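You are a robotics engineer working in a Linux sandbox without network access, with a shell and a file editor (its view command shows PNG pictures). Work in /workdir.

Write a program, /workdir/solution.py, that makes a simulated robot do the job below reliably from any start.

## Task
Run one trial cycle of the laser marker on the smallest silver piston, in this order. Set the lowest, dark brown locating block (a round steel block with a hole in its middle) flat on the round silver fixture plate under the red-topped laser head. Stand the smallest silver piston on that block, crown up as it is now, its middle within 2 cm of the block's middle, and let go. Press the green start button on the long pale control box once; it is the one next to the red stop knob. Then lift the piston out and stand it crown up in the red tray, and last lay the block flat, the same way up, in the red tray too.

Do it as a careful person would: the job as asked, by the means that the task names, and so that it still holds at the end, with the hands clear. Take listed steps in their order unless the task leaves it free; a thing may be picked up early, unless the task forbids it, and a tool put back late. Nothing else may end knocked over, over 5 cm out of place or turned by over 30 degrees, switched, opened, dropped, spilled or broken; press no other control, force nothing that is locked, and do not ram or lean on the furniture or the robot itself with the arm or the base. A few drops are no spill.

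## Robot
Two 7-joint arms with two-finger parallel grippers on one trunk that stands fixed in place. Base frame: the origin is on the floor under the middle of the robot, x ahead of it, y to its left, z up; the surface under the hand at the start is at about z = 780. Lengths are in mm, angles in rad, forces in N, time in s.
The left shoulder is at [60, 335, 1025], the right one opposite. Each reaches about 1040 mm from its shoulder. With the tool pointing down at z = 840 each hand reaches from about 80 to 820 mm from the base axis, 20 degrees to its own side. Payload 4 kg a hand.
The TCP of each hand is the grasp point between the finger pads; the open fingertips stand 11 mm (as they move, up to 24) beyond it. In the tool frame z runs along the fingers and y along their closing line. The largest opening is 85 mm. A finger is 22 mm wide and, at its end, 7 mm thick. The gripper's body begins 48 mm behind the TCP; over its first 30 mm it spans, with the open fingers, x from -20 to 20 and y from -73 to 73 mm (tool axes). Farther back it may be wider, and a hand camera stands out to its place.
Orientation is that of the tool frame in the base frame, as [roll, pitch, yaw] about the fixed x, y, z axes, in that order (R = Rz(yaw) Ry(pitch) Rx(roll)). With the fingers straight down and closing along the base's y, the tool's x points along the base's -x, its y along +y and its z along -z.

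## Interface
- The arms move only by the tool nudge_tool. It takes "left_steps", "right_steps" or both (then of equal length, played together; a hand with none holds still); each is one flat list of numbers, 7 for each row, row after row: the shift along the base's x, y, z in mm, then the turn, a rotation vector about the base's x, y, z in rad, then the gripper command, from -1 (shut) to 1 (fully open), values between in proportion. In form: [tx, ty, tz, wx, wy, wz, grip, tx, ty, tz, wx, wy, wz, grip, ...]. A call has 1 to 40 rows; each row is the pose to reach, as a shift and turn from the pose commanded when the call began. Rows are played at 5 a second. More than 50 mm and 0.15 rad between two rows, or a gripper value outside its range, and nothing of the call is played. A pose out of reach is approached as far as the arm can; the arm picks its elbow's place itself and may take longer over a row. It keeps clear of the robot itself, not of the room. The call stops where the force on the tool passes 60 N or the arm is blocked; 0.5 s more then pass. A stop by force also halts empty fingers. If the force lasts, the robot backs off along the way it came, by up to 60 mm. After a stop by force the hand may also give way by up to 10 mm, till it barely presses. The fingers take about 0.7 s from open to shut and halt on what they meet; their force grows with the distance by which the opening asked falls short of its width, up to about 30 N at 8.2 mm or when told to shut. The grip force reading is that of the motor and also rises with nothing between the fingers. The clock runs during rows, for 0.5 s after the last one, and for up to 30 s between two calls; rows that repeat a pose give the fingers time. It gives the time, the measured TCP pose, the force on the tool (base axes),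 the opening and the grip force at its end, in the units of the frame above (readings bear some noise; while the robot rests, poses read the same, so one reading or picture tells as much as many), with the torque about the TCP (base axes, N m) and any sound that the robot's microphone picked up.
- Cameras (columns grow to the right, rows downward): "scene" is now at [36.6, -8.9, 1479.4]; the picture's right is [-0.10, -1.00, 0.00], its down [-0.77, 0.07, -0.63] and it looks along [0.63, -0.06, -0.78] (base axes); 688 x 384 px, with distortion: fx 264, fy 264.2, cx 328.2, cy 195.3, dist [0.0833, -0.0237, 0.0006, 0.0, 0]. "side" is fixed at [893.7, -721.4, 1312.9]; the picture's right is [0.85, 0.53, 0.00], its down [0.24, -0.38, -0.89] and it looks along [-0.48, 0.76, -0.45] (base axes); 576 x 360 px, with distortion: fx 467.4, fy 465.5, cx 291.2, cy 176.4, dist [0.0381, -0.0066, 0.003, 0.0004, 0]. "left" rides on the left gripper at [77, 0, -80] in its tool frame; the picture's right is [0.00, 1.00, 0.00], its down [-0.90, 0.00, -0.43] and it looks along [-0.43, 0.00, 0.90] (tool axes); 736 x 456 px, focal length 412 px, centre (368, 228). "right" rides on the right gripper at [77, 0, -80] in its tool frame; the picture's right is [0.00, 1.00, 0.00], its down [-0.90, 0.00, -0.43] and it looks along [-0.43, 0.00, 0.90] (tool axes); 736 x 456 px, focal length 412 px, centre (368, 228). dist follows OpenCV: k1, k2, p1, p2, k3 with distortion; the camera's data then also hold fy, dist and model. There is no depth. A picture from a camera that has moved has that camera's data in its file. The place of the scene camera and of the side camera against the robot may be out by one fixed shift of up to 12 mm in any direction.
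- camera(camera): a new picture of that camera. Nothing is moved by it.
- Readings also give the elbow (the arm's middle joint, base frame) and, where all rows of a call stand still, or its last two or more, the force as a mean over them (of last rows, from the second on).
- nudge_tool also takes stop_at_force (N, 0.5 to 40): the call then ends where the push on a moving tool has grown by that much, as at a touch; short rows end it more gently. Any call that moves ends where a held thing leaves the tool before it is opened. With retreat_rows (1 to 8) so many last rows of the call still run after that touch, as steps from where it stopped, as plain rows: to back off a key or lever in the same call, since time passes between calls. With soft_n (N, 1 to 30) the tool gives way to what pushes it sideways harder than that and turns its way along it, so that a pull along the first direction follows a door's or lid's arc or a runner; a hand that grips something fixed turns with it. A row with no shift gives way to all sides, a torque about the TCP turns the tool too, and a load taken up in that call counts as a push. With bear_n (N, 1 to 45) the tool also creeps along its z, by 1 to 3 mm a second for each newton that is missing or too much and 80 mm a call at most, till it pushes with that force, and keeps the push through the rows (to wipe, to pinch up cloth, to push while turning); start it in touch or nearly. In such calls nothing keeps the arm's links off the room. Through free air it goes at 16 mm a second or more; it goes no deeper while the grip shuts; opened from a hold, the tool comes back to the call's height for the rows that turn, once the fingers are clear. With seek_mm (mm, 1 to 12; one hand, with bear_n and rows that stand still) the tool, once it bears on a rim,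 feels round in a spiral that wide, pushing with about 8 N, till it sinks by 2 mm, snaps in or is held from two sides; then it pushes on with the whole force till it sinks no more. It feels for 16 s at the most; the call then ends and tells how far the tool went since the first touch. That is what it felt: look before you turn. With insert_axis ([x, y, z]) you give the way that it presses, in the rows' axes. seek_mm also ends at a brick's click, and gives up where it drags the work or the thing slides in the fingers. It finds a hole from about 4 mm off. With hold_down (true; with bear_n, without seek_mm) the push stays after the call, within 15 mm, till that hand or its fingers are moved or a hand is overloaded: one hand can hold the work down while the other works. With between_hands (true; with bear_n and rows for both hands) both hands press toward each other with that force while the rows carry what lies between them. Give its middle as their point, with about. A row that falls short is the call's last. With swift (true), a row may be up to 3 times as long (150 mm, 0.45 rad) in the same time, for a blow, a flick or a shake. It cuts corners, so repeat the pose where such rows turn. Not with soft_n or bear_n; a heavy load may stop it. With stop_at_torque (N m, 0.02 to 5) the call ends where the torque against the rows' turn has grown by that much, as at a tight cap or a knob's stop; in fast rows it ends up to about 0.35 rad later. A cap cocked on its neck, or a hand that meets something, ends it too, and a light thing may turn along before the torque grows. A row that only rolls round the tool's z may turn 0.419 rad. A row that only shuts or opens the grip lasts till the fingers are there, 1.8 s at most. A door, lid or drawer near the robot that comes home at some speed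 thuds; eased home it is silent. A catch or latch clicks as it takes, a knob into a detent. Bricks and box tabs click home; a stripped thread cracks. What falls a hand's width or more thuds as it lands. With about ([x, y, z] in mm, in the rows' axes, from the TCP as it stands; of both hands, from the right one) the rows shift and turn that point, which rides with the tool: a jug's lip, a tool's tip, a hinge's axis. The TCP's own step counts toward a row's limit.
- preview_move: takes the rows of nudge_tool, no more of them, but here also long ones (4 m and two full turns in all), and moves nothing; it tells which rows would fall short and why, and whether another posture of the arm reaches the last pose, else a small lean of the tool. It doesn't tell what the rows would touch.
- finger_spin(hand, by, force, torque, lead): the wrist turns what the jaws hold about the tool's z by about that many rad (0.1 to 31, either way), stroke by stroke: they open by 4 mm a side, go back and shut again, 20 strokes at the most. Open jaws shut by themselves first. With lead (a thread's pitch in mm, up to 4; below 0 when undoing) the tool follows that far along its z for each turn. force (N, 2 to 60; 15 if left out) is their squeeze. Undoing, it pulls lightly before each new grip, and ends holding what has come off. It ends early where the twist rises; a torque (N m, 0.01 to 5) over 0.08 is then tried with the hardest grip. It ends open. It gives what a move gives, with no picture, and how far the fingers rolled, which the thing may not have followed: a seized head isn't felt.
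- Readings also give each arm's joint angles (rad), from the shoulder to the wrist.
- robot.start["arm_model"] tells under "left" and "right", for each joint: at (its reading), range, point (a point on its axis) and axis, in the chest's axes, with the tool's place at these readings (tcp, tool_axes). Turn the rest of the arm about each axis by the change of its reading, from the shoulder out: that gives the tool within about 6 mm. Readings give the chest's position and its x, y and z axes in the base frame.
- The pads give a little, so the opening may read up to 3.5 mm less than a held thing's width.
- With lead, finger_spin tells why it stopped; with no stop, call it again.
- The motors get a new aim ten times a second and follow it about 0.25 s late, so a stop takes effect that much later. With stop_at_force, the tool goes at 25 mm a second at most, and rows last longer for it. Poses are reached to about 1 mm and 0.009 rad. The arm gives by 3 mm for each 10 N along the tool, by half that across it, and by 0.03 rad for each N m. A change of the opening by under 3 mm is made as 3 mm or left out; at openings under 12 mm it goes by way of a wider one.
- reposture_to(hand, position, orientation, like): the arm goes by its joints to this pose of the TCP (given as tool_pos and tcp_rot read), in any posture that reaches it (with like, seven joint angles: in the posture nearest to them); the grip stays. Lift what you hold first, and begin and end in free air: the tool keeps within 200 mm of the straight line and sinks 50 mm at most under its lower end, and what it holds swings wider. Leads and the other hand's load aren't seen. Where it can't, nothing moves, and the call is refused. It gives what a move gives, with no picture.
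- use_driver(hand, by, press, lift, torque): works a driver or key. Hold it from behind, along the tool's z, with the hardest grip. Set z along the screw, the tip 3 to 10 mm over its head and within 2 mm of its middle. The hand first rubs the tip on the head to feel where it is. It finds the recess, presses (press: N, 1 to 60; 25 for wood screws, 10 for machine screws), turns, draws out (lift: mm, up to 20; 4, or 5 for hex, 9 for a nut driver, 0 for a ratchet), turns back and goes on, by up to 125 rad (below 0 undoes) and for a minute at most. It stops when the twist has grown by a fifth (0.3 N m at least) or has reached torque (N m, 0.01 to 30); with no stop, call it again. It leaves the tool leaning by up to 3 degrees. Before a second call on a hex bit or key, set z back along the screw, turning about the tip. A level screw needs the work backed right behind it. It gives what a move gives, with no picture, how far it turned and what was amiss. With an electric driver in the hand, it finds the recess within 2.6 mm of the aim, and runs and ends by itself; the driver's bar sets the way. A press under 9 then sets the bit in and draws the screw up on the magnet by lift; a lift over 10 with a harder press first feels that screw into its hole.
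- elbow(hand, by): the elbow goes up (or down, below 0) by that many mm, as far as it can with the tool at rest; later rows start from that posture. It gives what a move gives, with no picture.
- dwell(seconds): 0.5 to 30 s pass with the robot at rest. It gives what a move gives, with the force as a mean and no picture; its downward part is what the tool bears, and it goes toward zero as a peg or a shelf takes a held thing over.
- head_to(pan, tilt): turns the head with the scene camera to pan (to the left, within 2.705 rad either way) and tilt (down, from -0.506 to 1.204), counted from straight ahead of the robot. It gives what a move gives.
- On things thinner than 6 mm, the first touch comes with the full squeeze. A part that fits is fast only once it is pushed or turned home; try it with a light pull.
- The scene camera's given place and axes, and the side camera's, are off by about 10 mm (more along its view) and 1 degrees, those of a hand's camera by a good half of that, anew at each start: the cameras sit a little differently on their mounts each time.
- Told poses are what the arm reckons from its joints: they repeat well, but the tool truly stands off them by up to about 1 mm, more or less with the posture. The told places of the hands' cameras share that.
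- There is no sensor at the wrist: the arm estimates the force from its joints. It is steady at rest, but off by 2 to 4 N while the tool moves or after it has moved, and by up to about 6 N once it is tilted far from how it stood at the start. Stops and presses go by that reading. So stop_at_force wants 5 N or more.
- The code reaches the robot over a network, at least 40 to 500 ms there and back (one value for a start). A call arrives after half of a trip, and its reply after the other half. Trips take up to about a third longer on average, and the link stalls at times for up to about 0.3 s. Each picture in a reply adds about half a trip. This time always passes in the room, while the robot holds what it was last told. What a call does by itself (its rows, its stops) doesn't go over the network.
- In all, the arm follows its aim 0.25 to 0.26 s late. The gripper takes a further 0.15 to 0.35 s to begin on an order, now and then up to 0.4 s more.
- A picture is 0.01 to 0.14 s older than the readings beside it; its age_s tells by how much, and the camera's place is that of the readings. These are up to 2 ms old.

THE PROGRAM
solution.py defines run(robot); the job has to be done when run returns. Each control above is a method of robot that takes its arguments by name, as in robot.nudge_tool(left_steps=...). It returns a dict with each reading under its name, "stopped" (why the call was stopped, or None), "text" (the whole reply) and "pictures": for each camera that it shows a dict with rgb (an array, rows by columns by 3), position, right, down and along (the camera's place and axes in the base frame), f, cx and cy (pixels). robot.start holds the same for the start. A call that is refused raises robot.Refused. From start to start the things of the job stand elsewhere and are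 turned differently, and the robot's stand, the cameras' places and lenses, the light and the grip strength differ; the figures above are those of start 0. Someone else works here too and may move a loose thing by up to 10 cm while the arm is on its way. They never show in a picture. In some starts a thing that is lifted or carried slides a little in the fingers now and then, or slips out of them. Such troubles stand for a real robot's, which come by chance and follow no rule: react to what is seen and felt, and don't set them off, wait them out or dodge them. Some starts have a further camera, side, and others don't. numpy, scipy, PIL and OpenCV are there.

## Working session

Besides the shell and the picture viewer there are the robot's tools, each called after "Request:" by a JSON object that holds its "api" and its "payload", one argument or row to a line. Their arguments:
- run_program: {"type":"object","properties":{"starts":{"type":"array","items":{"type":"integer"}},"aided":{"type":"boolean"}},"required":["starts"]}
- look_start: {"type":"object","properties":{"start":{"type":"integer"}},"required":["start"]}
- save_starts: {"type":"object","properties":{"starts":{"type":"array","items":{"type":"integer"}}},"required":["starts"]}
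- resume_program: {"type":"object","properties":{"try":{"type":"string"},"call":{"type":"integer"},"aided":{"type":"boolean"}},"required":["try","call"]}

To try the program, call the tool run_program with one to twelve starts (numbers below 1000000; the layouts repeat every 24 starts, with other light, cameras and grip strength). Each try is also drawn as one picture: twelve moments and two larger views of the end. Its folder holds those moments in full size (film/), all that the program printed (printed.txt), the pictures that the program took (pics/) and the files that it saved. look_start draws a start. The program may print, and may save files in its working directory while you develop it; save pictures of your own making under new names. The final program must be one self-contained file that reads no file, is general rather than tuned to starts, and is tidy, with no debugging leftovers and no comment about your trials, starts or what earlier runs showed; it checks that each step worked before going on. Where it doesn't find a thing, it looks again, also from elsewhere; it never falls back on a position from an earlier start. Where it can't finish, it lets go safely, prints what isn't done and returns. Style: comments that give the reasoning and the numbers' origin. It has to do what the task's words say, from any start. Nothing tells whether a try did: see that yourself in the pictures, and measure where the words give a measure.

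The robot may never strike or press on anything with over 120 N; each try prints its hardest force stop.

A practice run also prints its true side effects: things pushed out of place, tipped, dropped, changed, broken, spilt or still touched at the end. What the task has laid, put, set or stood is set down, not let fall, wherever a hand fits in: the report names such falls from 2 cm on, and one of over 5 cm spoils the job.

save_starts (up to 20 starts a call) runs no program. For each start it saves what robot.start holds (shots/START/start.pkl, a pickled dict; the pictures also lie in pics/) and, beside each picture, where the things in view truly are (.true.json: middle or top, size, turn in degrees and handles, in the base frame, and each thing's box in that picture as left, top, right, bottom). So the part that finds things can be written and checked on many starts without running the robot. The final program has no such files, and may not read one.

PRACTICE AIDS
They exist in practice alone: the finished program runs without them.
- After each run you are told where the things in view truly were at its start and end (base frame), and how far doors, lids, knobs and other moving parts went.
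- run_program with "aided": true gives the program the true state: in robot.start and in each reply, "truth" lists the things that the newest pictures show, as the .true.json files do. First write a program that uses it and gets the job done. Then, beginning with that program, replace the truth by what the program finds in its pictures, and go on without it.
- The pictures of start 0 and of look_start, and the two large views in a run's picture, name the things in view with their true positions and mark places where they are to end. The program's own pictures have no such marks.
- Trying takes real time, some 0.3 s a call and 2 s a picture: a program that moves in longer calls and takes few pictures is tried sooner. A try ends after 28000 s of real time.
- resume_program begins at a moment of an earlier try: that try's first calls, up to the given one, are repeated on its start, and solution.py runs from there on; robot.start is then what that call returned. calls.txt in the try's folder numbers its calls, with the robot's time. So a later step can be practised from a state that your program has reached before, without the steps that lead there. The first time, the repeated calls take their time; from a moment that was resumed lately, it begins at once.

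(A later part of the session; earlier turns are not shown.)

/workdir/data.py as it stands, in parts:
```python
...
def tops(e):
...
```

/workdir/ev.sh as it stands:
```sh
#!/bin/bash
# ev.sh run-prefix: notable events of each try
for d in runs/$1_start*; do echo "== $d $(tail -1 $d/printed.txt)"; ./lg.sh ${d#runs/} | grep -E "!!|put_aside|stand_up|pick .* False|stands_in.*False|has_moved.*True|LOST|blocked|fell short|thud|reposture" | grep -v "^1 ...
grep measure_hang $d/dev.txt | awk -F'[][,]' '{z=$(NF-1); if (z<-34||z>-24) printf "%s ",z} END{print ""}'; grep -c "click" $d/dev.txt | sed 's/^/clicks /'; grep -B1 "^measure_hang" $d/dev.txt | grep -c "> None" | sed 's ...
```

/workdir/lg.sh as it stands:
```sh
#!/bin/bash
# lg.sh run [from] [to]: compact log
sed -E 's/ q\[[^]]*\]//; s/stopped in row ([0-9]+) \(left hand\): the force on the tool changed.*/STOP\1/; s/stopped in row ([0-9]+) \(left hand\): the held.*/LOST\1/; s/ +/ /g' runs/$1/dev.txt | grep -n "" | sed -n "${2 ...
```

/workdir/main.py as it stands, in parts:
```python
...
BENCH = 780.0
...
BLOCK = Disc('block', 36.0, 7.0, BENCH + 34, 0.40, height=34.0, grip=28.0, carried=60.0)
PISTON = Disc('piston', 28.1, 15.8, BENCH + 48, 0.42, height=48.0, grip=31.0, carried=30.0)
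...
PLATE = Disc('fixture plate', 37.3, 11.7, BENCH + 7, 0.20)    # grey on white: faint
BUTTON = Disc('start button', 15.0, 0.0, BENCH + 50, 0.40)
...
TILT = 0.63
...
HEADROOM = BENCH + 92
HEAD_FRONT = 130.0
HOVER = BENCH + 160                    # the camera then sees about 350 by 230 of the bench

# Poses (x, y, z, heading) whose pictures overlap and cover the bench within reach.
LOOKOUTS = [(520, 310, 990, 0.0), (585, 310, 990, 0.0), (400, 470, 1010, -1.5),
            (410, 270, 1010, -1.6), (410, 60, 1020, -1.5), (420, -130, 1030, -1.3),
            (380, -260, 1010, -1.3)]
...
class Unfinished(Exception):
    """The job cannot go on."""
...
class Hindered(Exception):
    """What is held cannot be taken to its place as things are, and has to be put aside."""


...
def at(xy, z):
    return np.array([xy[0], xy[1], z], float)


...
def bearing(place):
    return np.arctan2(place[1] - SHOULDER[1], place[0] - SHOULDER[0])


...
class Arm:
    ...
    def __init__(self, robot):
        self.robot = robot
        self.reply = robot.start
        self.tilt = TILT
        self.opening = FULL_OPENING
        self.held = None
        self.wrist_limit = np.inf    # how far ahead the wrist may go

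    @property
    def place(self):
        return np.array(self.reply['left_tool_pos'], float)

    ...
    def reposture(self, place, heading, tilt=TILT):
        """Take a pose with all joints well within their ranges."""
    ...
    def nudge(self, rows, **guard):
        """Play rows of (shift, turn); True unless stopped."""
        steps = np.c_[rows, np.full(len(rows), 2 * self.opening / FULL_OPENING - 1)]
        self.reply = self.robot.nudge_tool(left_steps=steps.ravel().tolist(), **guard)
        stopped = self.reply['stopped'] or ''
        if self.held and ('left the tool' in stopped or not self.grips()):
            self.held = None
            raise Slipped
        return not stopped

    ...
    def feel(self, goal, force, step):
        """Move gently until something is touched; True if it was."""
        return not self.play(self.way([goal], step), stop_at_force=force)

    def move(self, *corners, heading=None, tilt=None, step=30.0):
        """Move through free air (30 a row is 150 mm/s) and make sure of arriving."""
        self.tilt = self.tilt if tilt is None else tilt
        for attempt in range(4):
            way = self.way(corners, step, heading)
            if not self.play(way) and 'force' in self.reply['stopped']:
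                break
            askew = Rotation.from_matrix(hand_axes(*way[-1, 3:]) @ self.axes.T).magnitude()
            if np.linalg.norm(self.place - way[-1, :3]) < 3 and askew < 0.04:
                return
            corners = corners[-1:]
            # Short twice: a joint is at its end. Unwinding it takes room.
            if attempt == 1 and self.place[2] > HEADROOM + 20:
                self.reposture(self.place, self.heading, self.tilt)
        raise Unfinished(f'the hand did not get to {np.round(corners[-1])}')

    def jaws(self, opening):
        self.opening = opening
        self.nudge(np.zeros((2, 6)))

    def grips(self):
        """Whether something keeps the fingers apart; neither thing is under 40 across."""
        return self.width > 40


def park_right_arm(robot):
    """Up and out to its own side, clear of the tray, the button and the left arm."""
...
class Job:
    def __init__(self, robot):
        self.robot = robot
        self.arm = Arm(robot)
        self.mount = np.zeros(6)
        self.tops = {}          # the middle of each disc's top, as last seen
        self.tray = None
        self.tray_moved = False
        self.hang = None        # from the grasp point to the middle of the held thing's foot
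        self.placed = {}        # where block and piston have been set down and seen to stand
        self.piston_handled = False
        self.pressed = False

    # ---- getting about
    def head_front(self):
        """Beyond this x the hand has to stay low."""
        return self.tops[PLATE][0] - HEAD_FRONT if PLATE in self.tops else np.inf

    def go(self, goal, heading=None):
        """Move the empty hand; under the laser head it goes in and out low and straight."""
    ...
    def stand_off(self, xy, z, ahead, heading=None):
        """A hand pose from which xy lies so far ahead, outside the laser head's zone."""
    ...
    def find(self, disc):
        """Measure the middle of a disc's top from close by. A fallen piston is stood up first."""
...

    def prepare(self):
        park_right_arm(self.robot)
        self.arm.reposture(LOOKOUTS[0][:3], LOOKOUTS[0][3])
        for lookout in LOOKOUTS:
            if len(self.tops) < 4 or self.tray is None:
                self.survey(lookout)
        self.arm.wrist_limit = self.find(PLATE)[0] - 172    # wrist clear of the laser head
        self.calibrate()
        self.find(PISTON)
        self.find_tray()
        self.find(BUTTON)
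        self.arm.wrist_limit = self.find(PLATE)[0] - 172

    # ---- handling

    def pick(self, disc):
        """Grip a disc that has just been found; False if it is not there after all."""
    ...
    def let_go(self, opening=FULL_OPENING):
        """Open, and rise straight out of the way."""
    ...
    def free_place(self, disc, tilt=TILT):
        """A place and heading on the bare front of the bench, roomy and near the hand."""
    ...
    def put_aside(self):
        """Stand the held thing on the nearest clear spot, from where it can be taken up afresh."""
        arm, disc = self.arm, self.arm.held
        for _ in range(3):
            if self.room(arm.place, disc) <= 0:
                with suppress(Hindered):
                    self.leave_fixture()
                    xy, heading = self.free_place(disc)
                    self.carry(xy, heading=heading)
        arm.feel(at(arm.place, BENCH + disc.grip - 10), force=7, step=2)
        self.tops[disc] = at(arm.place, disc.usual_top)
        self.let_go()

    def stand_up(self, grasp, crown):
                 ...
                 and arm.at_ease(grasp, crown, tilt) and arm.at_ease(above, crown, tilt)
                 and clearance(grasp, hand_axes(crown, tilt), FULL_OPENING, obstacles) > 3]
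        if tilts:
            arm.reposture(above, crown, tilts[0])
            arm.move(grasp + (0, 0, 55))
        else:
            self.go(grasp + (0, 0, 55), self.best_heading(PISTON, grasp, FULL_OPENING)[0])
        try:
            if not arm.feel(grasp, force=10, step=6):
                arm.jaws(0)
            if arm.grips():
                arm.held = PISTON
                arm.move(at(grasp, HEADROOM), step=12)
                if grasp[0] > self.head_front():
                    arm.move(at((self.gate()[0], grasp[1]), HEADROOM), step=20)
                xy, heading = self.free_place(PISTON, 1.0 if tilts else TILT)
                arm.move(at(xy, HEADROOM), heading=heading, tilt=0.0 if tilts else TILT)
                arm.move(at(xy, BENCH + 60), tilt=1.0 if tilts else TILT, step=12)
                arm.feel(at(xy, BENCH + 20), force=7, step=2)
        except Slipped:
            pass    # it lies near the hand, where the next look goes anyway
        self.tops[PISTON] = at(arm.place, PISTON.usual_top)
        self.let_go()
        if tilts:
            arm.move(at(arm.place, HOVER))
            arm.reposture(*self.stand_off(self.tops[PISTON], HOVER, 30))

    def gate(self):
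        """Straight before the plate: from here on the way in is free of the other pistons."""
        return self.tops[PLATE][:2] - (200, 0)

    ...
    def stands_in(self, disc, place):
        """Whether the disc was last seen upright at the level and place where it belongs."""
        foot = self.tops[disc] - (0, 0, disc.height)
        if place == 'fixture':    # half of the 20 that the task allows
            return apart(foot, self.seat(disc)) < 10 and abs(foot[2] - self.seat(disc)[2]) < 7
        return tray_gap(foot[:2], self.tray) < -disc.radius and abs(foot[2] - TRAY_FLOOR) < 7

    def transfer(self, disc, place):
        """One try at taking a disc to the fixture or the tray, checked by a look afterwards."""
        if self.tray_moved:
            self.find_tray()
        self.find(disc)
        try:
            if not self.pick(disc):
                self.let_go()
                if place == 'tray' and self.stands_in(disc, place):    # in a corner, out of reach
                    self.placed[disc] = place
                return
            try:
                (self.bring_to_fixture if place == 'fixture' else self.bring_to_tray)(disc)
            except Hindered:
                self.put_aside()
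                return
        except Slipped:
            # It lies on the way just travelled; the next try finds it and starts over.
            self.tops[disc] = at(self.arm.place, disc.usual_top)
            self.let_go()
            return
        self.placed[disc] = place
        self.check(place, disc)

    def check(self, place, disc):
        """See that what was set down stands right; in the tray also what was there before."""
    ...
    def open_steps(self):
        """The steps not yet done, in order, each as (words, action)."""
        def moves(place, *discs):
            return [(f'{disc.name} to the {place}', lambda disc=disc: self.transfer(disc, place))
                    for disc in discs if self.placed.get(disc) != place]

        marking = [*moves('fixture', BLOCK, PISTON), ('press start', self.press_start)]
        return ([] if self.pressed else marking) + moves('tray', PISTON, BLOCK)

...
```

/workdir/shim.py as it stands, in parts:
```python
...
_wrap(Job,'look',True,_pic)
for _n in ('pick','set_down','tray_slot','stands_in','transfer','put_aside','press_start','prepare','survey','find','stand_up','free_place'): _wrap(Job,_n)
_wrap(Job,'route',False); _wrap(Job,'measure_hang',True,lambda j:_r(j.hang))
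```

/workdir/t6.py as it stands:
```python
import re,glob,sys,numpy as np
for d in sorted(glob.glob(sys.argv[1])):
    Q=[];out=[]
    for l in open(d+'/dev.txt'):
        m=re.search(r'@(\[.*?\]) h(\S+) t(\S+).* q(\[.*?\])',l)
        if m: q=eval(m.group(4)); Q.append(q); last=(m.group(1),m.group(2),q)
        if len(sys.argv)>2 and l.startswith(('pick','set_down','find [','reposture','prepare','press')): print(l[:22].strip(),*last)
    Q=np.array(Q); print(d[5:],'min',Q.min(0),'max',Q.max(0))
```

```bash
cd /workdir && cp main.py main_v2.py && python - <<'E'
s=open('main.py').read()
def rep(a,b):
    global s
    assert s.count(a)==1,(s.count(a),a)
    s=s.replace(a,b)
rep('''HOVER = BENCH + 160                    # the camera then sees about 350 by 230 of the bench
''','''HOVER = BENCH + 160                    # the camera then sees about 350 by 230 of the bench
REST = np.array([480.0, 60.0, 990.0])  # over the bench's bare front, far from the laser head
''')
rep('''    """What is held cannot be taken to its place as things are, and has to be put aside."""''',
'''    """A step cannot go on as things are; what is held is put aside and the step begun anew."""''')
rep('''            self.held = None
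            raise Slipped
''','''            raise Slipped
''')
rep('''            if attempt == 1 and self.place[2] > HEADROOM + 20:
                self.reposture(self.place, self.heading, self.tilt)
        raise Unfinished(f'the hand did not get to {np.round(corners[-1])}')
''','''            if attempt == 1 and self.place[2] > HEADROOM + 20 and not self.held:
                self.reposture(self.place, self.heading, self.tilt)
        raise Hindered
''')
rep('''        self.piston_handled = False
        self.pressed = False
''','''        self.prepared = False
        self.piston_handled = False
        self.pressed = False
''')
rep('''    def prepare(self):
        park_right_arm(self.robot)
        self.arm.reposture(LOOKOUTS[0][:3], LOOKOUTS[0][3])
        for lookout''','''    def prepare(self):
        """Find everything before anything is touched."""
        for lookout''')
rep('''        self.find(BUTTON)
        self.arm.wrist_limit = self.find(PLATE)[0] - 172
''','''        self.find(BUTTON)
        self.arm.wrist_limit = self.find(PLATE)[0] - 172
        self.prepared = True
''')
rep('''        """Stand the held thing on the nearest clear spot, from where it can be taken up afresh."""''',
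'''        """Lower the held thing onto the nearest clear spot, from where it can be taken up afresh."""''')
rep('''        arm.feel(at(arm.place, BENCH + disc.grip - 10), force=7, step=2)
        self.tops[disc] = at(arm.place, disc.usual_top)
        self.let_go()
''','''        arm.feel(at(arm.place, BENCH + disc.grip - 10), force=7, step=2)
''')
rep('''        try:
            if not arm.feel(grasp, force=10, step=6):
                arm.jaws(0)
            if arm.grips():
                arm.held = PISTON
                arm.move(at(grasp, HEADROOM), step=12)
                if grasp[0] > self.head_front():
                    arm.move(at((self.gate()[0], grasp[1]), HEADROOM), step=20)
                xy, heading = self.free_place(PISTON, 1.0 if tilts else TILT)
                arm.move(at(xy, HEADROOM), heading=heading, tilt=0.0 if tilts else TILT)
                arm.move(at(xy, BENCH + 60), tilt=1.0 if tilts else TILT, step=12)
                arm.feel(at(xy, BENCH + 20), force=7, step=2)
        except Slipped:
            pass    # it lies near the hand, where the next look goes anyway
        self.tops[PISTON] = at(arm.place, PISTON.usual_top)
        self.let_go()
        if tilts:
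            arm.move(at(arm.place, HOVER))
            arm.reposture(*self.stand_off(self.tops[PISTON], HOVER, 30))
''','''        if not arm.feel(grasp, force=10, step=6):
            arm.jaws(0)
        if arm.opening == 0 and arm.grips():
            arm.held = PISTON
            with suppress(Hindered):
                arm.move(at(grasp, HEADROOM), step=12)
                if grasp[0] > self.head_front():
                    arm.move(at((self.gate()[0], grasp[1]), HEADROOM), step=20)
                xy, heading = self.free_place(PISTON, 1.0 if tilts else TILT)
                arm.move(at(xy, HEADROOM), heading=heading, tilt=0.0 if tilts else TILT)
                arm.move(at(xy, BENCH + 60), tilt=1.0 if tilts else TILT, step=12)
            arm.feel(at(arm.place, BENCH + 20), force=7, step=2)
        self.tops[PISTON] = at(arm.place, PISTON.usual_top)
        self.let_go()
        if tilts:
            arm.move(at(arm.place, HOVER))
            arm.reposture(*self.stand_off(self.tops[PISTON], HOVER, 30))
''')
rep('''        self.find(disc)
        try:
            if not self.pick(disc):
                self.let_go()
                if place == 'tray' and self.stands_in(disc, place):    # in a corner, out of reach
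                    self.placed[disc] = place
                return
            try:
                (self.bring_to_fixture if place == 'fixture' else self.bring_to_tray)(disc)
            except Hindered:
                self.put_aside()
                return
        except Slipped:
            # It lies on the way just travelled; the next try finds it and starts over.
            self.tops[disc] = at(self.arm.place, disc.usual_top)
            self.let_go()
            return
        self.placed[disc] = place
        self.check(place, disc)
''','''        self.find(disc)
        if self.pick(disc):
            (self.bring_to_fixture if place == 'fixture' else self.bring_to_tray)(disc)
            self.placed[disc] = place
            self.check(place, disc)
        elif place == 'tray' and self.stands_in(disc, place):    # in a corner, out of reach
            self.placed[disc] = place
''')
a=s.index("        marking = [*moves('fixture'")
s=s[:a]+'''        finding = [] if self.prepared else [('find the things', self.prepare)]
        marking = [*moves('fixture', BLOCK, PISTON), ('press start', self.press_start)]
        return finding + ([] if self.pressed else marking) + moves('tray', PISTON, BLOCK)

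    def withdraw(self):
        """Leave nothing in the hand, and bring the arm to rest in a fresh posture.

        Forearm and hand wind up against each other whenever the wrist passes through
        straight; left to add up from step to step, that runs a joint to its end.
        """
        arm, disc = self.arm, self.arm.held
        if disc:
            if arm.grips():
                with suppress(Slipped):
                    self.put_aside()
            self.tops[disc] = at(arm.place, disc.usual_top)    # put down or lost, it is near here
        with suppress(Hindered):
            self.let_go()
            self.go(REST, bearing(REST))
        if arm.place[2] < HEADROOM + 20:
            raise Unfinished('the arm cannot get clear')
        arm.reposture(REST, bearing(REST))

    def work(self):
        park_right_arm(self.robot)
        self.arm.reposture(LOOKOUTS[0][:3], LOOKOUTS[0][3])
        for _ in range(40):    # six steps, and room to repeat each
            if not self.open_steps():
                return
            try:
                with suppress(Slipped, Hindered, self.robot.Refused):    # the step then stays open
                    self.open_steps()[0][1]()
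            finally:
                self.withdraw()
        raise Unfinished('too many tries')


def run(robot):
    job = Job(robot)
    try:
        job.work()
    except (Unfinished, robot.Refused) as trouble:
        print('Stopped:', trouble)
    left = [words for words, _ in job.open_steps()]
    print('Not done: ' + ', '.join(left) if left else 'The trial cycle is done.')
'''
open('main.py','w').write(s)
E
sed -i "s/for _n in ('pick','set_down'/for _n in ('withdraw','pick','set_down'/" shim.py
sed -i 's/|reposture" | grep -v "^1:reposture"/|reposture" | grep -vE "^1:reposture|reposture ..480.0, 60.0"/' ev.sh
cat main.py shim.py > solution.py && python -c "import solution" && rm -f dev.txt
```

```text
(no output)
```

Request:
{"api": "run_program", "payload": {
  "starts": [34,38,39,40,41,42]
}}

```text
start 34: the program ran to its end; ended at 510 s after 350 calls; force stops 0; side effects: none; picture: runs/011_start34/film.png
truly, at the start (base frame, mm): low dark locating block middle [463.0, 228.0, 797.0], turned -27.0 degrees; marking fixture top [741.0, 356.0, 781.0], turned -90.0 degrees; small silver piston middle [312.0, 363.0, 804.0], turned 93.0 degrees; green start button middle [538.0, -225.0, 826.0], slid to -0.0 (shut 0.0, open 2.0); reject tray top [399.0, -61.0, 784.0], turned -107.0 degrees; red reject tray middle [399.0, -61.0, 802.0], turned -107.0 degrees; dark piston middle [657.0, 13.0, 822.0], turned 28.0 degrees; red stop knob middle [538.0, -291.0, 852.0], slid to 0.0 (shut 0.0, open 7.0); dark piston middle [684.0, 134.0, 822.0], turned -75.0 degrees; extractor switch middle [535.0, -358.0, 834.0], turned to 40.0 degrees (shut -40.0, open 40.0); computer mouse middle [685.0, -250.0, 802.0], turned -78.0 degrees; dark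 piston middle [781.0, 40.0, 822.0], turned 10.0 degrees; blue mouse mat middle [725.0, -207.0, 781.0], turned -78.0 degrees; silver piston middle [783.0, -140.0, 821.0], turned -30.0 degrees; grade dial middle [535.0, -422.0, 834.0], turned to -45.0 degrees (shut -45.0, open 45.0)
truly, at the end (base frame, mm): low dark locating block middle [416.0, -9.0, 801.0], turned -84.0 degrees; marking fixture top [741.0, 356.0, 781.0], turned -90.0 degrees; small silver piston middle [389.0, -95.0, 808.0], turned 174.0 degrees; green start button middle [538.0, -225.0, 826.0], slid to -0.0 (shut 0.0, open 2.0); reject tray top [399.0, -61.0, 784.0], turned -107.0 degrees; dark piston middle [657.0, 13.0, 822.0], turned 28.0 degrees; red reject tray middle [399.0, -61.0, 802.0], turned -107.0 degrees; dark piston middle [684.0, 134.0, 822.0], turned -75.0 degrees; dark piston middle [781.0, 40.0, 822.0], turned 10.0 degrees; red stop knob middle [538.0, -291.0, 852.0], slid to 0.0 (shut 0.0, open 7.0); silver piston middle [783.0, -140.0, 821.0], turned -30.0 degrees; computer mouse middle [685.0, -250.0, 802.0], turned -78.0 degrees; blue mouse mat middle [725.0, -207.0, 781.0], turned -78.0 degrees; big silver piston middle [857.0, -69.0, 828.0], turned -123.0 degrees; route card middle [867.0, 44.0, 784.0], its own corners [[822.0, 93.0, 784.0], [840.0, -17.0, 784.0], [911.0, -6.0, 784.0], [893.0, 105.0, 784.0]], 100% lying open; extractor switch middle [535.0, -358.0, 834.0], turned to 40.0 degrees (shut -40.0, open 40.0)
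truly, parts that move: green start button slides from 0 (shut) to 2 (open) mm: -0 at the start, -0 to 2.5 on the way, -0 at the end; red stop knob slides from 0 (shut) to 7 (open) mm: 0 at the start, 0 to 0 on the way, 0 at the end; extractor switch turns from -40 (shut) to 40 (open) degrees: 40 at the start, 40 to 40 on the way, 40 at the end; grade dial turns from -45 (shut) to 45 (open) degrees: -45 at the start, -45 to -45 on the way, -45 at the end; laser head slides from 0 (shut) to 60 (open) mm: -0 at the start, -0 to -0 on the way, -0 at the end; blue reset button slides from 0 (shut) to 2 (open) mm: -0 at the start, -0 to -0 on the way, -0 at the end; bench scale tare button slides from 0 (shut) to 2 (open) mm: -0 at the start, -0 to -0 on the way, -0 at the end; power button slides from 0 (shut) to 2 (open) mm: -0 at the start, -0 to -0 on the way, -0 at the end
The trial cycle is done.

start 38: the program ran to its end; ended at 351 s after 253 calls; force stops 0; side effects: none; picture: runs/011_start38/film.png
truly, at the start (base frame, mm): low dark locating block middle [489.0, -89.0, 797.0], turned -155.0 degrees; marking fixture top [741.0, 306.0, 781.0], turned -90.0 degrees; small silver piston middle [281.0, 164.0, 804.0], turned -128.0 degrees; green start button middle [538.0, -275.0, 826.0], slid to -0.0 (shut 0.0, open 2.0); reject tray top [313.0, -302.0, 784.0], turned 145.0 degrees; red stop knob middle [538.0, -341.0, 852.0], slid to 0.0 (shut 0.0, open 7.0); extractor switch middle [535.0, -408.0, 834.0], turned to 40.0 degrees (shut -40.0, open 40.0); grade dial middle [535.0, -472.0, 834.0], turned to -45.0 degrees (shut -45.0, open 45.0); red reject tray middle [313.0, -302.0, 802.0], turned 145.0 degrees; blue reset button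 middle [538.0, -531.0, 826.0], slid to -0.0 (shut 0.0, open 2.0); computer mouse middle [685.0, -300.0, 802.0], turned -78.0 degrees; dark piston middle [684.0, 84.0, 822.0], turned -75.0 degrees; small cleaning brush middle [640.0, -500.0, 797.0], turned -90.0 degrees; dark piston middle [657.0, -37.0, 822.0], turned 28.0 degrees; blue mouse mat middle [725.0, -257.0, 781.0], turned -78.0 degrees; silver piston middle [783.0, -190.0, 821.0], turned -30.0 degrees
truly, at the end (base frame, mm): low dark locating block middle [266.0, -272.0, 801.0], turned -149.0 degrees; marking fixture top [741.0, 306.0, 781.0], turned -90.0 degrees; small silver piston middle [340.0, -322.0, 808.0], turned -133.0 degrees; green start button middle [538.0, -275.0, 826.0], slid to -0.0 (shut 0.0, open 2.0); reject tray top [313.0, -302.0, 784.0], turned 145.0 degrees; dark piston middle [657.0, -37.0, 822.0], turned 28.0 degrees; dark piston middle [684.0, 84.0, 822.0], turned -75.0 degrees; dark piston middle [781.0, -10.0, 822.0], turned 10.0 degrees; red stop knob middle [538.0, -341.0, 852.0], slid to 0.0 (shut 0.0, open 7.0); silver piston middle [783.0, -190.0, 821.0], turned -30.0 degrees; route card middle [866.0, -6.0, 784.0], its own corners [[822.0, 43.0, 784.0], [840.0, -67.0, 784.0], [911.0, -56.0, 784.0], [893.0, 55.0, 784.0]], 100% lying open; red reject tray middle [313.0, -302.0, 802.0], turned 145.0 degrees
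truly, parts that move: green start button slides from 0 (shut) to 2 (open) mm: -0 at the start, -0 to 2.5 on the way, -0 at the end; red stop knob slides from 0 (shut) to 7 (open) mm: 0 at the start, 0 to 0 on the way, 0 at the end; extractor switch turns from -40 (shut) to 40 (open) degrees: 40 at the start, 40 to 40 on the way, 40 at the end; grade dial turns from -45 (shut) to 45 (open) degrees: -45 at the start, -45 to -45 on the way, -45 at the end; blue reset button slides from 0 (shut) to 2 (open) mm: -0 at the start, -0 to -0 on the way, -0 at the end; laser head slides from 0 (shut) to 60 (open) mm: -0 at the start, -0 to -0 on the way, -0 at the end; power button slides from 0 (shut) to 2 (open) mm: -0 at the start, -0 to -0 on the way, -0 at the end; keyboard drawer slides from 0 (shut) to 240 (open) mm: 0 at the start, 0 to 0 on the way, 0 at the end
The trial cycle is done.

start 39: the program ran to its end; ended at 368 s after 276 calls; force stops 0; side effects: none; picture: runs/011_start39/film.png
truly, at the start (base frame, mm): low dark locating block middle [482.0, -70.0, 797.0], turned -149.0 degrees; marking fixture top [741.0, 256.0, 781.0], turned -90.0 degrees; small silver piston middle [392.0, 287.0, 804.0], turned 82.0 degrees; green start button middle [538.0, -325.0, 826.0], slid to -0.0 (shut 0.0, open 2.0); reject tray top [396.0, -255.0, 784.0], turned 42.0 degrees; red reject tray middle [396.0, -255.0, 802.0], turned 42.0 degrees; red stop knob middle [538.0, -391.0, 852.0], slid to 0.0 (shut 0.0, open 7.0); extractor switch middle [535.0, -457.0, 834.0], turned to 40.0 degrees (shut -40.0, open 40.0); dark piston middle [657.0, -87.0, 822.0], turned 28.0 degrees; grade dial middle [535.0, -522.0, 834.0], turned to -45.0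 degrees (shut -45.0, open 45.0)
truly, at the end (base frame, mm): low dark locating block middle [438.0, -218.0, 801.0], turned 118.0 degrees; marking fixture top [741.0, 256.0, 781.0], turned -90.0 degrees; small silver piston middle [370.0, -278.0, 808.0], turned 95.0 degrees; green start button middle [538.0, -325.0, 826.0], slid to -0.0 (shut 0.0, open 2.0); reject tray top [396.0, -256.0, 784.0], turned 42.0 degrees; dark piston middle [684.0, 34.0, 822.0], turned -75.0 degrees; dark piston middle [657.0, -87.0, 822.0], turned 28.0 degrees; dark piston middle [781.0, -60.0, 822.0], turned 10.0 degrees; red reject tray middle [396.0, -256.0, 802.0], turned 42.0 degrees; blue reset button middle [538.0, -581.0, 826.0], slid to -0.0 (shut 0.0, open 2.0); grade dial middle [535.0, -522.0, 834.0], turned to -45.0 degrees (shut -45.0, open 45.0)
truly, parts that move: green start button slides from 0 (shut) to 2 (open) mm: -0 at the start, -0 to 2.5 on the way, -0 at the end; red stop knob slides from 0 (shut) to 7 (open) mm: 0 at the start, 0 to 0 on the way, 0 at the end; extractor switch turns from -40 (shut) to 40 (open) degrees: 40 at the start, 40 to 40 on the way, 40 at the end; grade dial turns from -45 (shut) to 45 (open) degrees: -45 at the start, -45 to -45 on the way, -45 at the end; blue reset button slides from 0 (shut) to 2 (open) mm: -0 at the start, -0 to -0 on the way, -0 at the end; laser head slides from 0 (shut) to 60 (open) mm: -0 at the start, -0 to -0 on the way, -0 at the end; bench scale tare button slides from 0 (shut) to 2 (open) mm: -0 at the start, -0 to -0 on the way, -0 at the end; power button slides from 0 (shut) to 2 (open) mm: -0 at the start, -0 to -0 on the way, -0 at the end
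The trial cycle is done.

start 40: the program ran to its end; ended at 325 s after 258 calls; force stops 0; side effects: none; picture: runs/011_start40/film.png
truly, at the start (base frame, mm): low dark locating block middle [382.0, 92.0, 797.0], turned 24.0 degrees; marking fixture top [741.0, 256.0, 781.0], turned -90.0 degrees; small silver piston middle [467.0, 328.0, 804.0], turned 129.0 degrees; green start button middle [538.0, -325.0, 826.0], slid to -0.0 (shut 0.0, open 2.0); reject tray top [272.0, -182.0, 784.0], turned 90.0 degrees; red reject tray middle [272.0, -182.0, 802.0], turned 90.0 degrees; dark piston middle [684.0, 34.0, 822.0], turned -75.0 degrees
truly, at the end (base frame, mm): low dark locating block middle [272.0, -140.0, 801.0], turned 10.0 degrees; marking fixture top [741.0, 256.0, 781.0], turned -90.0 degrees; small silver piston middle [272.0, -239.0, 808.0], turned 100.0 degrees; green start button middle [538.0, -325.0, 826.0], slid to -0.0 (shut 0.0, open 2.0); reject tray top [272.0, -182.0, 784.0], turned 90.0 degrees; dark piston middle [684.0, 34.0, 822.0], turned -75.0 degrees; dark piston middle [657.0, -87.0, 822.0], turned 28.0 degrees; dark piston middle [781.0, -60.0, 822.0], turned 10.0 degrees; red reject tray middle [272.0, -182.0, 802.0], turned 90.0 degrees; blue reset button middle [538.0, -581.0, 826.0], slid to -0.0 (shut 0.0, open 2.0); grade dial middle [535.0, -522.0, 834.0], turned to -45.0 degrees (shut -45.0, open 45.0)
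truly, parts that move: green start button slides from 0 (shut) to 2 (open) mm: -0 at the start, -0 to 2.4 on the way, -0 at the end; blue reset button slides from 0 (shut) to 2 (open) mm: -0 at the start, -0 to -0 on the way, -0 at the end; grade dial turns from -45 (shut) to 45 (open) degrees: -45 at the start, -45 to -45 on the way, -45 at the end; laser head slides from 0 (shut) to 60 (open) mm: -0 at the start, -0 to -0 on the way, -0 at the end; red stop knob slides from 0 (shut) to 7 (open) mm: 0 at the start, 0 to 0 on the way, 0 at the end; extractor switch turns from -40 (shut) to 40 (open) degrees: 40 at the start, 40 to 40 on the way, 40 at the end; bench scale tare button slides from 0 (shut) to 2 (open) mm: -0 at the start, -0 to -0 on the way, -0 at the end; power button slides from 0 (shut) to 2 (open) mm: -0 at the start, -0 to -0 on the way, -0 at the end
The trial cycle is done.

start 41: the program ran to its end; ended at 328 s after 265 calls; force stops 0; side effects: none; picture: runs/011_start41/film.png
truly, at the start (base frame, mm): low dark locating block middle [486.0, 239.0, 797.0], turned -125.0 degrees; marking fixture top [741.0, 256.0, 781.0], turned -90.0 degrees; small silver piston middle [333.0, 161.0, 804.0], turned 50.0 degrees; green start button middle [538.0, -325.0, 826.0], slid to -0.0 (shut 0.0, open 2.0); reject tray top [310.0, -87.0, 784.0], turned 25.0 degrees; red stop knob middle [538.0, -391.0, 852.0], slid to 0.0 (shut 0.0, open 7.0); red reject tray middle [310.0, -87.0, 802.0], turned 25.0 degrees; dark piston middle [657.0, -87.0, 822.0], turned 28.0 degrees; extractor switch middle [535.0, -458.0, 834.0], turned to 40.0 degrees (shut -40.0, open 40.0); computer mouse middle [685.0, -350.0, 802.0], turned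 -78.0 degrees
truly, at the end (base frame, mm): low dark locating block middle [359.0, -64.0, 801.0], turned 125.0 degrees; marking fixture top [741.0, 256.0, 781.0], turned -90.0 degrees; small silver piston middle [278.0, -104.0, 808.0], turned 71.0 degrees; green start button middle [538.0, -325.0, 826.0], slid to -0.0 (shut 0.0, open 2.0); reject tray top [310.0, -87.0, 784.0], turned 25.0 degrees; dark piston middle [684.0, 34.0, 822.0], turned -75.0 degrees; dark piston middle [657.0, -87.0, 822.0], turned 28.0 degrees; red reject tray middle [310.0, -87.0, 802.0], turned 25.0 degrees; dark piston middle [781.0, -60.0, 822.0], turned 10.0 degrees; blue reset button middle [538.0, -581.0, 826.0], slid to -0.0 (shut 0.0, open 2.0); grade dial middle [535.0, -522.0, 834.0], turned to -45.0 degrees (shut -45.0, open 45.0)
truly, parts that move: green start button slides from 0 (shut) to 2 (open) mm: -0 at the start, -0 to 2.5 on the way, -0 at the end; red stop knob slides from 0 (shut) to 7 (open) mm: 0 at the start, 0 to 0 on the way, 0 at the end; extractor switch turns from -40 (shut) to 40 (open) degrees: 40 at the start, 40 to 40 on the way, 40 at the end; blue reset button slides from 0 (shut) to 2 (open) mm: -0 at the start, -0 to -0 on the way, -0 at the end; grade dial turns from -45 (shut) to 45 (open) degrees: -45 at the start, -45 to -45 on the way, -45 at the end; laser head slides from 0 (shut) to 60 (open) mm: -0 at the start, -0 to -0 on the way, -0 at the end; bench scale tare button slides from 0 (shut) to 2 (open) mm: -0 at the start, -0 to -0 on the way, -0 at the end; power button slides from 0 (shut) to 2 (open) mm: -0 at the start, -0 to -0 on the way, -0 at the end
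The trial cycle is done.

start 42: the program ran to its end; ended at 337 s after 251 calls; force stops 0; side effects: none; picture: runs/011_start42/film.png
truly, at the start (base frame, mm): low dark locating block middle [339.0, 329.0, 797.0], turned 126.0 degrees; marking fixture top [741.0, 356.0, 781.0], turned -90.0 degrees; small silver piston middle [290.0, 165.0, 804.0], turned -149.0 degrees; green start button middle [538.0, -225.0, 826.0], slid to -0.0 (shut 0.0, open 2.0); reject tray top [326.0, -195.0, 784.0], turned 50.0 degrees; red reject tray middle [326.0, -195.0, 802.0], turned 50.0 degrees; dark piston middle [684.0, 134.0, 822.0], turned -75.0 degrees; red stop knob middle [538.0, -291.0, 852.0], slid to 0.0 (shut 0.0, open 7.0); dark piston middle [657.0, 13.0, 822.0], turned 28.0 degrees
truly, at the end (base frame, mm): low dark locating block middle [358.0, -159.0, 801.0], turned 167.0 degrees; marking fixture top [741.0, 356.0, 781.0], turned -90.0 degrees; small silver piston middle [302.0, -227.0, 808.0], turned -93.0 degrees; green start button middle [538.0, -225.0, 826.0], slid to -0.0 (shut 0.0, open 2.0); reject tray top [326.0, -195.0, 784.0], turned 50.0 degrees; dark piston middle [657.0, 13.0, 822.0], turned 28.0 degrees; dark piston middle [684.0, 134.0, 822.0], turned -75.0 degrees; dark piston middle [781.0, 40.0, 822.0], turned 10.0 degrees; red reject tray middle [326.0, -195.0, 802.0], turned 50.0 degrees; red stop knob middle [538.0, -291.0, 852.0], slid to 0.0 (shut 0.0, open 7.0); silver piston middle [783.0, -140.0, 821.0], turned -30.0 degrees; computer mouse middle [685.0, -250.0, 802.0], turned -78.0 degrees; blue mouse mat middle [725.0, -207.0, 781.0], turned -78.0 degrees; big silver piston middle [857.0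, -69.0, 828.0], turned -123.0 degrees; route card middle [867.0, 44.0, 784.0], its own corners [[822.0, 93.0, 784.0], [840.0, -17.0, 784.0], [911.0, -6.0, 784.0], [893.0, 105.0, 784.0]], 100% lying open; extractor switch middle [535.0, -358.0, 834.0], turned to 40.0 degrees (shut -40.0, open 40.0)
truly, parts that move: green start button slides from 0 (shut) to 2 (open) mm: -0 at the start, -0 to 2.5 on the way, -0 at the end; red stop knob slides from 0 (shut) to 7 (open) mm: 0 at the start, 0 to 0 on the way, 0 at the end; laser head slides from 0 (shut) to 60 (open) mm: -0 at the start, -0 to -0 on the way, -0 at the end; extractor switch turns from -40 (shut) to 40 (open) degrees: 40 at the start, 40 to 40 on the way, 40 at the end; grade dial turns from -45 (shut) to 45 (open) degrees: -45 at the start, -45 to -45 on the way, -45 at the end; blue reset button slides from 0 (shut) to 2 (open) mm: -0 at the start, -0 to -0 on the way, -0 at the end; power button slides from 0 (shut) to 2 (open) mm: -0 at the start, -0 to -0 on the way, -0 at the end; bench scale tare button slides from 0 (shut) to 2 (open) mm: -0 at the start, -0 to -0 on the way, -0 at the end
The trial cycle is done.
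```

```bash
cd /workdir && ./ev.sh 011; python t6.py 'runs/011_*'
```

```text
== runs/011_start34 The trial cycle is done.
281:!! play Slipped 
282:!! transfer ['piston', 'tray'] Slipped 
346:stand_up [[597.4, 358.6, 813.9], 0.04] -> None 
356:reposture [[471.6, 354.2, 910.5], 0.05, -0.3] -> None @[471.8, 354.1, 910.6] h0.05 t282.0 w85.1 F[-1.0, -0.3, -0.3] 
368:reposture [[446.3, 370.4, 940.0], -0.55] -> None @[446.1, 369.9, 940.6] h-0.55 t305.8 w85.1 F[0.4, 0.9, -0.8] 
369:stand_up [[471.6, 354.2, 800.5], 0.05] -> None 
375:reposture [[472.3, 367.1, 920.1], -0.72, -0.3] -> None @[472.7, 367.2, 920.2] h-0.72 t312.1 w85.1 F[-0.4, -0.6, 1.8] 
387:reposture [[446.5, 369.9, 940.0], -0.55] -> None @[446.6, 369.5, 939.9] h-0.55 t335.3 w85.1 F[0.3, -0.4, 0.3] 
388:stand_up [[472.3, 367.1, 810.1], 5.56] -> None 
419:!! transfer ['piston', 'tray'] Hindered 
421:put_aside [] -> None 
463:!! transfer ['piston', 'tray'] Hindered 
465:put_aside [] -> None 
573:!! play Slipped 
574:!! transfer ['block', 'tray'] Slipped 
 -58.7  -35.1  -60.7  -36.5  -36.4  -36.5  -36.0  -36.5  -36.7  -37.1  -36.5 
clicks 1
unseen 0
== runs/011_start38 The trial cycle is done.

clicks 1
unseen 0
== runs/011_start39 The trial cycle is done.
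332:!! transfer ['piston', 'tray'] Hindered 
334:put_aside [] -> None 
 -44.1  -37.5  -37.1 
clicks 1
unseen 0
== runs/011_start40 The trial cycle is done.

clicks 1
unseen 0
== runs/011_start41 The trial cycle is done.
175:!! transfer ['piston', 'fixture'] Hindered 
177:put_aside [] -> None 
 -60.3  -37.3  -37.6  -37.3  -37.3 
clicks 1
unseen 0
== runs/011_start42 The trial cycle is done.
 -34.2 
clicks 1
unseen 0
011_start34 min [-1.9   0.1  -1.6   1.38 -1.26 -0.43 -0.78] max [1.7  1.37 0.85 2.37 1.14 1.42 2.19]
011_start38 min [-1.49  0.1  -1.67  1.14 -1.08 -0.46 -1.62] max [1.77 1.27 0.74 2.38 0.86 1.41 1.67]
011_start39 min [-1.52  0.1  -1.63  0.83 -2.2  -0.56 -0.84] max [1.44 1.48 0.42 2.39 1.04 1.42 2.27]
011_start40 min [-1.49  0.1  -1.47  1.   -2.21 -0.57 -1.13] max [1.26 1.12 0.82 2.38 1.42 1.43 2.28]
011_start41 min [-1.5   0.1  -1.61  1.   -2.31 -0.57 -1.07] max [1.31 1.5  0.96 2.38 1.99 1.48 2.37]
011_start42 min [-1.74  0.11 -1.51  1.37 -0.9  -0.4  -0.38] max [1.8  1.09 0.88 2.39 0.81 1.69 2.04]
```

```bash
cd /workdir && ./lg.sh 011_start34 262 400 | grep -v "tray_has_moved"
```

```text
262:look [] -> V pic46
263:spot ['V', 'piston', 828.0] -> [748.4, 355.6, 866.4] 
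264:find ['piston'] -> [748.4, 355.6, 866.4] 
265:play -> True @[612.4, 355.7, 939.4] h0.00 t211.7 w85.1 F[-2.5, 0.1, 1.8] 
266:play -> True @[611.5, 355.4, 872.5] h0.00 t212.9 w85.1 F[-1.0, -1.2, -0.1] 
267:play -> True @[733.6, 355.2, 871.8] h0.01 t215.4 w85.1 F[-3.1, -0.6, 1.4] 
268:look [] -> V pic47
269:spot ['V', 'piston', 866.43] {'near': [748.4, 355.6, 866.4]} -> [744.8, 355.5, 869.6] 
270:play -> True @[744.3, 355.0, 871.9] h0.01 t216.5 w85.1 F[-0.3, -0.2, -0.1] 
271:play -> True @[745.4, 356.2, 852.6] h0.01 t218.0 w85.1 F[-1.5, 0.6, 0.5] 
272:look [] -> V pic48
273:spot ['V', 'piston', 869.59] {'near': [744.8, 355.5, 869.6]} -> [745.2, 355.5, 869.4] 
274:jaws [0] -> None @[745.4, 356.0, 853.1] h0.02 t220.4 w55.2 F[-0.8, 1.6, 2.0] 
275:pick ['piston'] -> True 
276:play -> True @[745.2, 356.1, 866.7] h0.01 t221.5 w55.2 F[0.2, 0.4, -2.8] 
277:look [] -> V pic49
278:spot ['V', 'piston', 883.7] {'near': [745.2, 356.1, 883.7]} -> [745.0, 355.4, 883.2] 
279:measure_hang [] -> V [-0.2, -0.7, -31.5]
281:!! play Slipped 
282:!! transfer ['piston', 'tray'] Slipped 
283:jaws [85.0] -> None @[705.4, 355.9, 868.2] h0.02 t225.7 w85.1 F[-1.4, 0.1, 0.9] 
284:play -> True @[705.4, 356.0, 870.3] h0.02 t226.5 w85.1 F[-0.3, -0.6, -0.7] 
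285:play -> True @[705.5, 356.5, 870.1] h0.02 t227.7 w85.1 F[-0.9, 1.6, 1.0] 
286:play -> True @[611.6, 356.5, 869.9] h0.02 t229.4 w85.1 F[0.6, -0.7, -0.5] 
287:play -> True @[611.6, 356.5, 896.9] h0.01 t230.4 w85.1 F[1.4, 0.5, -1.7] 
288:play -> True @[479.7, 58.6, 990.6] h-0.58 t233.5 w85.1 F[-0.2, 1.4, 1.6] 
289:reposture [[480.0, 60.0, 990.0], -0.58] -> None @[480.0, 59.9, 989.5] h-0.58 t234.6 w85.1 F[0.6, 1.0, 1.4] 
290:withdraw [] -> None 
291:play -> True @[612.3, 356.5, 965.2] h0.00 t237.5 w85.1 F[1.0, 0.1, 0.6] 
292:look [] -> V pic50
293:spot ['V', 'piston', 828.0] -> None 
294:spot ['V', 'piston', 869.0] -> None 
295:spot_fallen_piston ['V'] -> [[660.9, 166.2, 810.1], 5.5] 
296:play -> True @[611.5, 165.6, 965.0] h-0.00 t240.7 w85.1 F[-1.3, 2.1, 1.2] 
297:look [] -> V pic51
298:spot ['V', 'piston', 828.0] -> None 
299:spot ['V', 'piston', 869.0] -> [597.1, 360.4, 831.9] 
300:play -> True @[566.7, 359.5, 940.4] h0.04 t243.2 w85.1 F[0.1, 0.1, -0.2] 
301:look [] -> V pic52
302:spot ['V', 'piston', 828.0] -> None 
303:spot ['V', 'piston', 869.0] -> None 
304:spot_fallen_piston ['V'] -> [[739.7, 451.0, 810.1], 0.26] 
305:play -> True @[612.7, 450.9, 965.0] h0.00 t245.4 w85.1 F[-0.7, -0.4, -0.2] 
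306:look [] -> V pic53
307:spot ['V', 'piston', 828.0] -> None 
308:spot ['V', 'piston', 869.0] -> None 
309:spot_fallen_piston ['V'] -> None 
310:spot ['V', 'piston, upside down', 830.0] -> None 
311:spot_upturned_piston ['V'] -> None 
312:play -> True @[612.1, 450.8, 1015.5] h0.01 t247.4 w85.1 F[-0.8, -0.2, -0.3] 
313:look [] -> V pic54
314:spot ['V', 'piston', 828.0] -> None 
315:spot ['V', 'piston', 869.0] -> None 
316:spot_fallen_piston ['V'] -> None 
317:spot ['V', 'piston, upside down', 830.0] -> None 
318:spot_upturned_piston ['V'] -> None 
319:play -> True @[585.2, 309.8, 989.4] h0.00 t250.3 w85.1 F[2.1, 1.7, -0.7] 
320:look [] -> V pic55
321:spot ['V', 'piston', 828.0] -> None 
322:spot ['V', 'piston', 869.0] -> None 
323:spot_fallen_piston ['V'] -> None 
324:spot ['V', 'piston, upside down', 830.0] -> [597.0, 359.2, 831.2] 
325:spot ['V', 'piston', 831.24] {'near': [597.0, 359.2, 831.2]} -> None 
326:spot_upturned_piston ['V'] -> [[597.0, 359.2, 813.2], 0.04] 
327:survey [[585, 310, 990, 0.0]] -> None 
328:play -> True @[567.1, 358.8, 940.0] h-0.01 t252.9 w85.1 F[-1.4, -0.1, 0.1] 
329:look [] -> V pic56
330:spot ['V', 'piston', 828.0] -> None 
331:spot ['V', 'piston', 869.0] -> None 
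332:spot_fallen_piston ['V'] -> None 
333:spot ['V', 'piston, upside down', 830.0] -> [597.4, 358.6, 831.9] 
334:spot ['V', 'piston', 831.95] {'near': [597.4, 358.6, 831.9]} -> None 
335:spot_upturned_piston ['V'] -> [[597.4, 358.6, 813.9], 0.04] 
336:play -> True @[597.5, 359.4, 868.5] h0.08 t255.0 w85.1 F[-0.3, 0.1, -0.1] 
337:play -> True @[597.2, 358.5, 814.8] h0.07 t257.9 w85.1 F[-2.1, 1.1, 1.7] 
338:jaws [0] -> None @[597.2, 358.5, 814.8] h0.07 t260.2 w55.9 F[-1.9, 1.9, 2.4] 
339:play -> True @[597.0, 358.9, 871.6] h0.08 t261.9 w55.9 F[-1.3, 1.0, -1.9] 
340:free_place ['piston', 0.63] -> [[472.1, 355.1], -0.59] 
341:play -> True @[472.8, 355.2, 872.5] h-0.59 t264.1 w55.9 F[-1.6, 0.7, 0.3] 
342:play -> True @[472.1, 355.1, 839.7] h-0.59 t265.4 w55.9 F[-0.7, 0.1, -1.2] 
343:play -> False @[472.3, 354.7, 810.5] h-0.59 t269.5 w55.9 F[0.5, -0.4, -0.2] STOP17
344:jaws [85.0] -> None @[472.3, 354.8, 810.5] h-0.59 t270.9 w85.1 F[0.5, -0.3, 0.6] 
345:play -> True @[472.1, 355.3, 869.9] h-0.59 t272.6 w85.1 F[-1.3, -0.9, -0.7] 
346:stand_up [[597.4, 358.6, 813.9], 0.04] -> None 
347:play -> True @[471.1, 355.1, 897.4] h-0.59 t273.7 w85.1 F[-2.0, 1.0, -0.6] 
348:play -> True @[447.8, 371.1, 939.8] h-0.59 t274.7 w85.1 F[-0.4, 0.4, 0.1] 
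349:look [] -> V pic57
350:spot ['V', 'piston', 828.0] -> None 
351:spot ['V', 'piston', 869.0] -> None 
352:spot_fallen_piston ['V'] -> None 
353:spot ['V', 'piston, upside down', 830.0] -> [471.6, 354.2, 818.5] 
354:spot ['V', 'piston', 818.5] {'near': [471.6, 354.2, 818.5]} -> None 
355:spot_upturned_piston ['V'] -> [[471.6, 354.2, 800.5], 0.05] 
356:reposture [[471.6, 354.2, 910.5], 0.05, -0.3] -> None @[471.8, 354.1, 910.6] h0.05 t282.0 w85.1 F[-1.0, -0.3, -0.3] 
357:play -> True @[471.3, 354.9, 855.2] h0.04 t283.1 w85.1 F[-0.1, 1.1, 0.5] 
358:play -> True @[471.2, 353.7, 800.3] h0.04 t286.0 w85.1 F[0.4, 0.2, 1.9] 
359:jaws [0] -> None @[472.7, 353.1, 802.2] h0.04 t288.1 w55.9 F[0.0, -2.9, 5.0] 
360:play -> True @[471.5, 354.6, 870.8] h0.04 t290.0 w55.7 F[0.1, -0.2, -0.6] 
361:free_place ['piston', 1.0] -> [[472.1, 355.1], -0.71] 
362:play -> True @[471.6, 355.2, 871.6] h-0.70 t292.2 w55.7 F[0.2, -0.1, -0.7] 
363:play -> True @[471.9, 354.9, 840.2] h-0.71 t294.9 w55.9 F[-1.4, -0.5, 0.7] 
364:play -> False @[471.9, 354.7, 813.7] h-0.71 t299.0 w55.9 F[-1.2, 0.6, 0.7] STOP17
365:jaws [85.0] -> None @[471.9, 354.7, 813.7] h-0.71 t300.4 w85.1 F[-1.1, 0.5, 0.8] 
366:play -> True @[471.0, 354.7, 870.0] h-0.71 t302.1 w85.1 F[0.5, 1.4, -0.9] 
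367:play -> True @[471.3, 354.7, 940.0] h-0.70 t303.3 w85.1 F[-1.5, 0.0, -1.4] 
368:reposture [[446.3, 370.4, 940.0], -0.55] -> None @[446.1, 369.9, 940.6] h-0.55 t305.8 w85.1 F[0.4, 0.9, -0.8] 
369:stand_up [[471.6, 354.2, 800.5], 0.05] -> None 
370:play -> True @[446.4, 370.6, 939.7] h-0.55 t306.7 w85.1 F[-1.0, 0.3, -0.2] 
371:look [] -> V pic58
372:spot ['V', 'piston', 828.0] -> None 
373:spot ['V', 'piston', 869.0] -> None 
374:spot_fallen_piston ['V'] -> [[472.3, 367.1, 810.1], 5.56] 
375:reposture [[472.3, 367.1, 920.1], -0.72, -0.3] -> None @[472.7, 367.2, 920.2] h-0.72 t312.1 w85.1 F[-0.4, -0.6, 1.8] 
376:play -> True @[472.2, 366.4, 864.5] h-0.72 t313.3 w85.1 F[0.6, -0.2, 0.6] 
377:play -> True @[472.4, 368.0, 810.6] h-0.72 t316.2 w85.1 F[1.2, 0.7, 2.1] 
378:jaws [0] -> None @[472.4, 367.9, 811.0] h-0.72 t318.3 w54.7 F[1.1, -0.9, 1.4] 
379:play -> True @[472.1, 366.9, 871.5] h-0.72 t320.2 w54.7 F[0.3, 0.2, -0.3] 
380:free_place ['piston', 1.0] -> [[472.1, 355.1], -0.71] 
381:play -> True @[471.8, 355.6, 873.0] h-0.71 t321.4 w54.7 F[-1.3, 2.1, -2.2] 
382:play -> True @[472.1, 354.6, 839.7] h-0.70 t324.1 w54.7 F[-0.3, -0.6, -2.0] 
383:play -> False @[472.1, 354.2, 818.7] h-0.70 t327.3 w54.7 F[0.0, 0.4, 1.8] STOP13
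384:jaws [85.0] -> None @[472.1, 354.2, 818.7] h-0.70 t328.9 w85.1 F[-0.1, 0.4, 1.8] 
385:play -> True @[471.6, 354.4, 870.1] h-0.71 t330.6 w85.1 F[-0.9, -0.9, 0.2] 
386:play -> True @[472.3, 354.1, 939.6] h-0.70 t331.8 w85.1 F[-1.7, -1.1, -2.8] 
387:reposture [[446.5, 369.9, 940.0], -0.55] -> None @[446.6, 369.5, 939.9] h-0.55 t335.3 w85.1 F[0.3, -0.4, 0.3] 
388:stand_up [[472.3, 367.1, 810.1], 5.56] -> None 
389:play -> True @[446.5, 370.1, 939.6] h-0.56 t336.1 w85.1 F[0.0, -0.4, -0.5] 
390:look [] -> V pic59
391:spot ['V', 'piston', 828.0] -> [467.0, 355.2, 825.4] 
392:find ['piston'] -> [467.0, 355.2, 825.4] 
393:play -> True @[454.9, 363.6, 876.0] h-0.61 t337.8 w85.1 F[0.2, 0.8, 1.8] 
394:look [] -> V pic60
395:spot ['V', 'piston', 825.38] {'near': [467.0, 355.2, 825.4]} -> [466.7, 355.4, 826.6] 
396:play -> True @[466.8, 355.5, 854.2] h-0.61 t339.2 w85.1 F[-0.5, 0.4, 1.2] 
397:play -> True @[467.0, 355.8, 810.2] h-0.63 t341.6 w85.1 F[-0.9, 0.2, 1.8] 
398:look [] -> V pic61
399:spot ['V', 'piston', 826.57] {'near': [466.7, 355.4, 826.6]} -> [466.4, 355.6, 827.9] 
400:jaws [0] -> None @[466.2, 355.6, 809.9] h-0.63 t344.1 w54.7 F[-0.6, 0.7, -0.2] 
```

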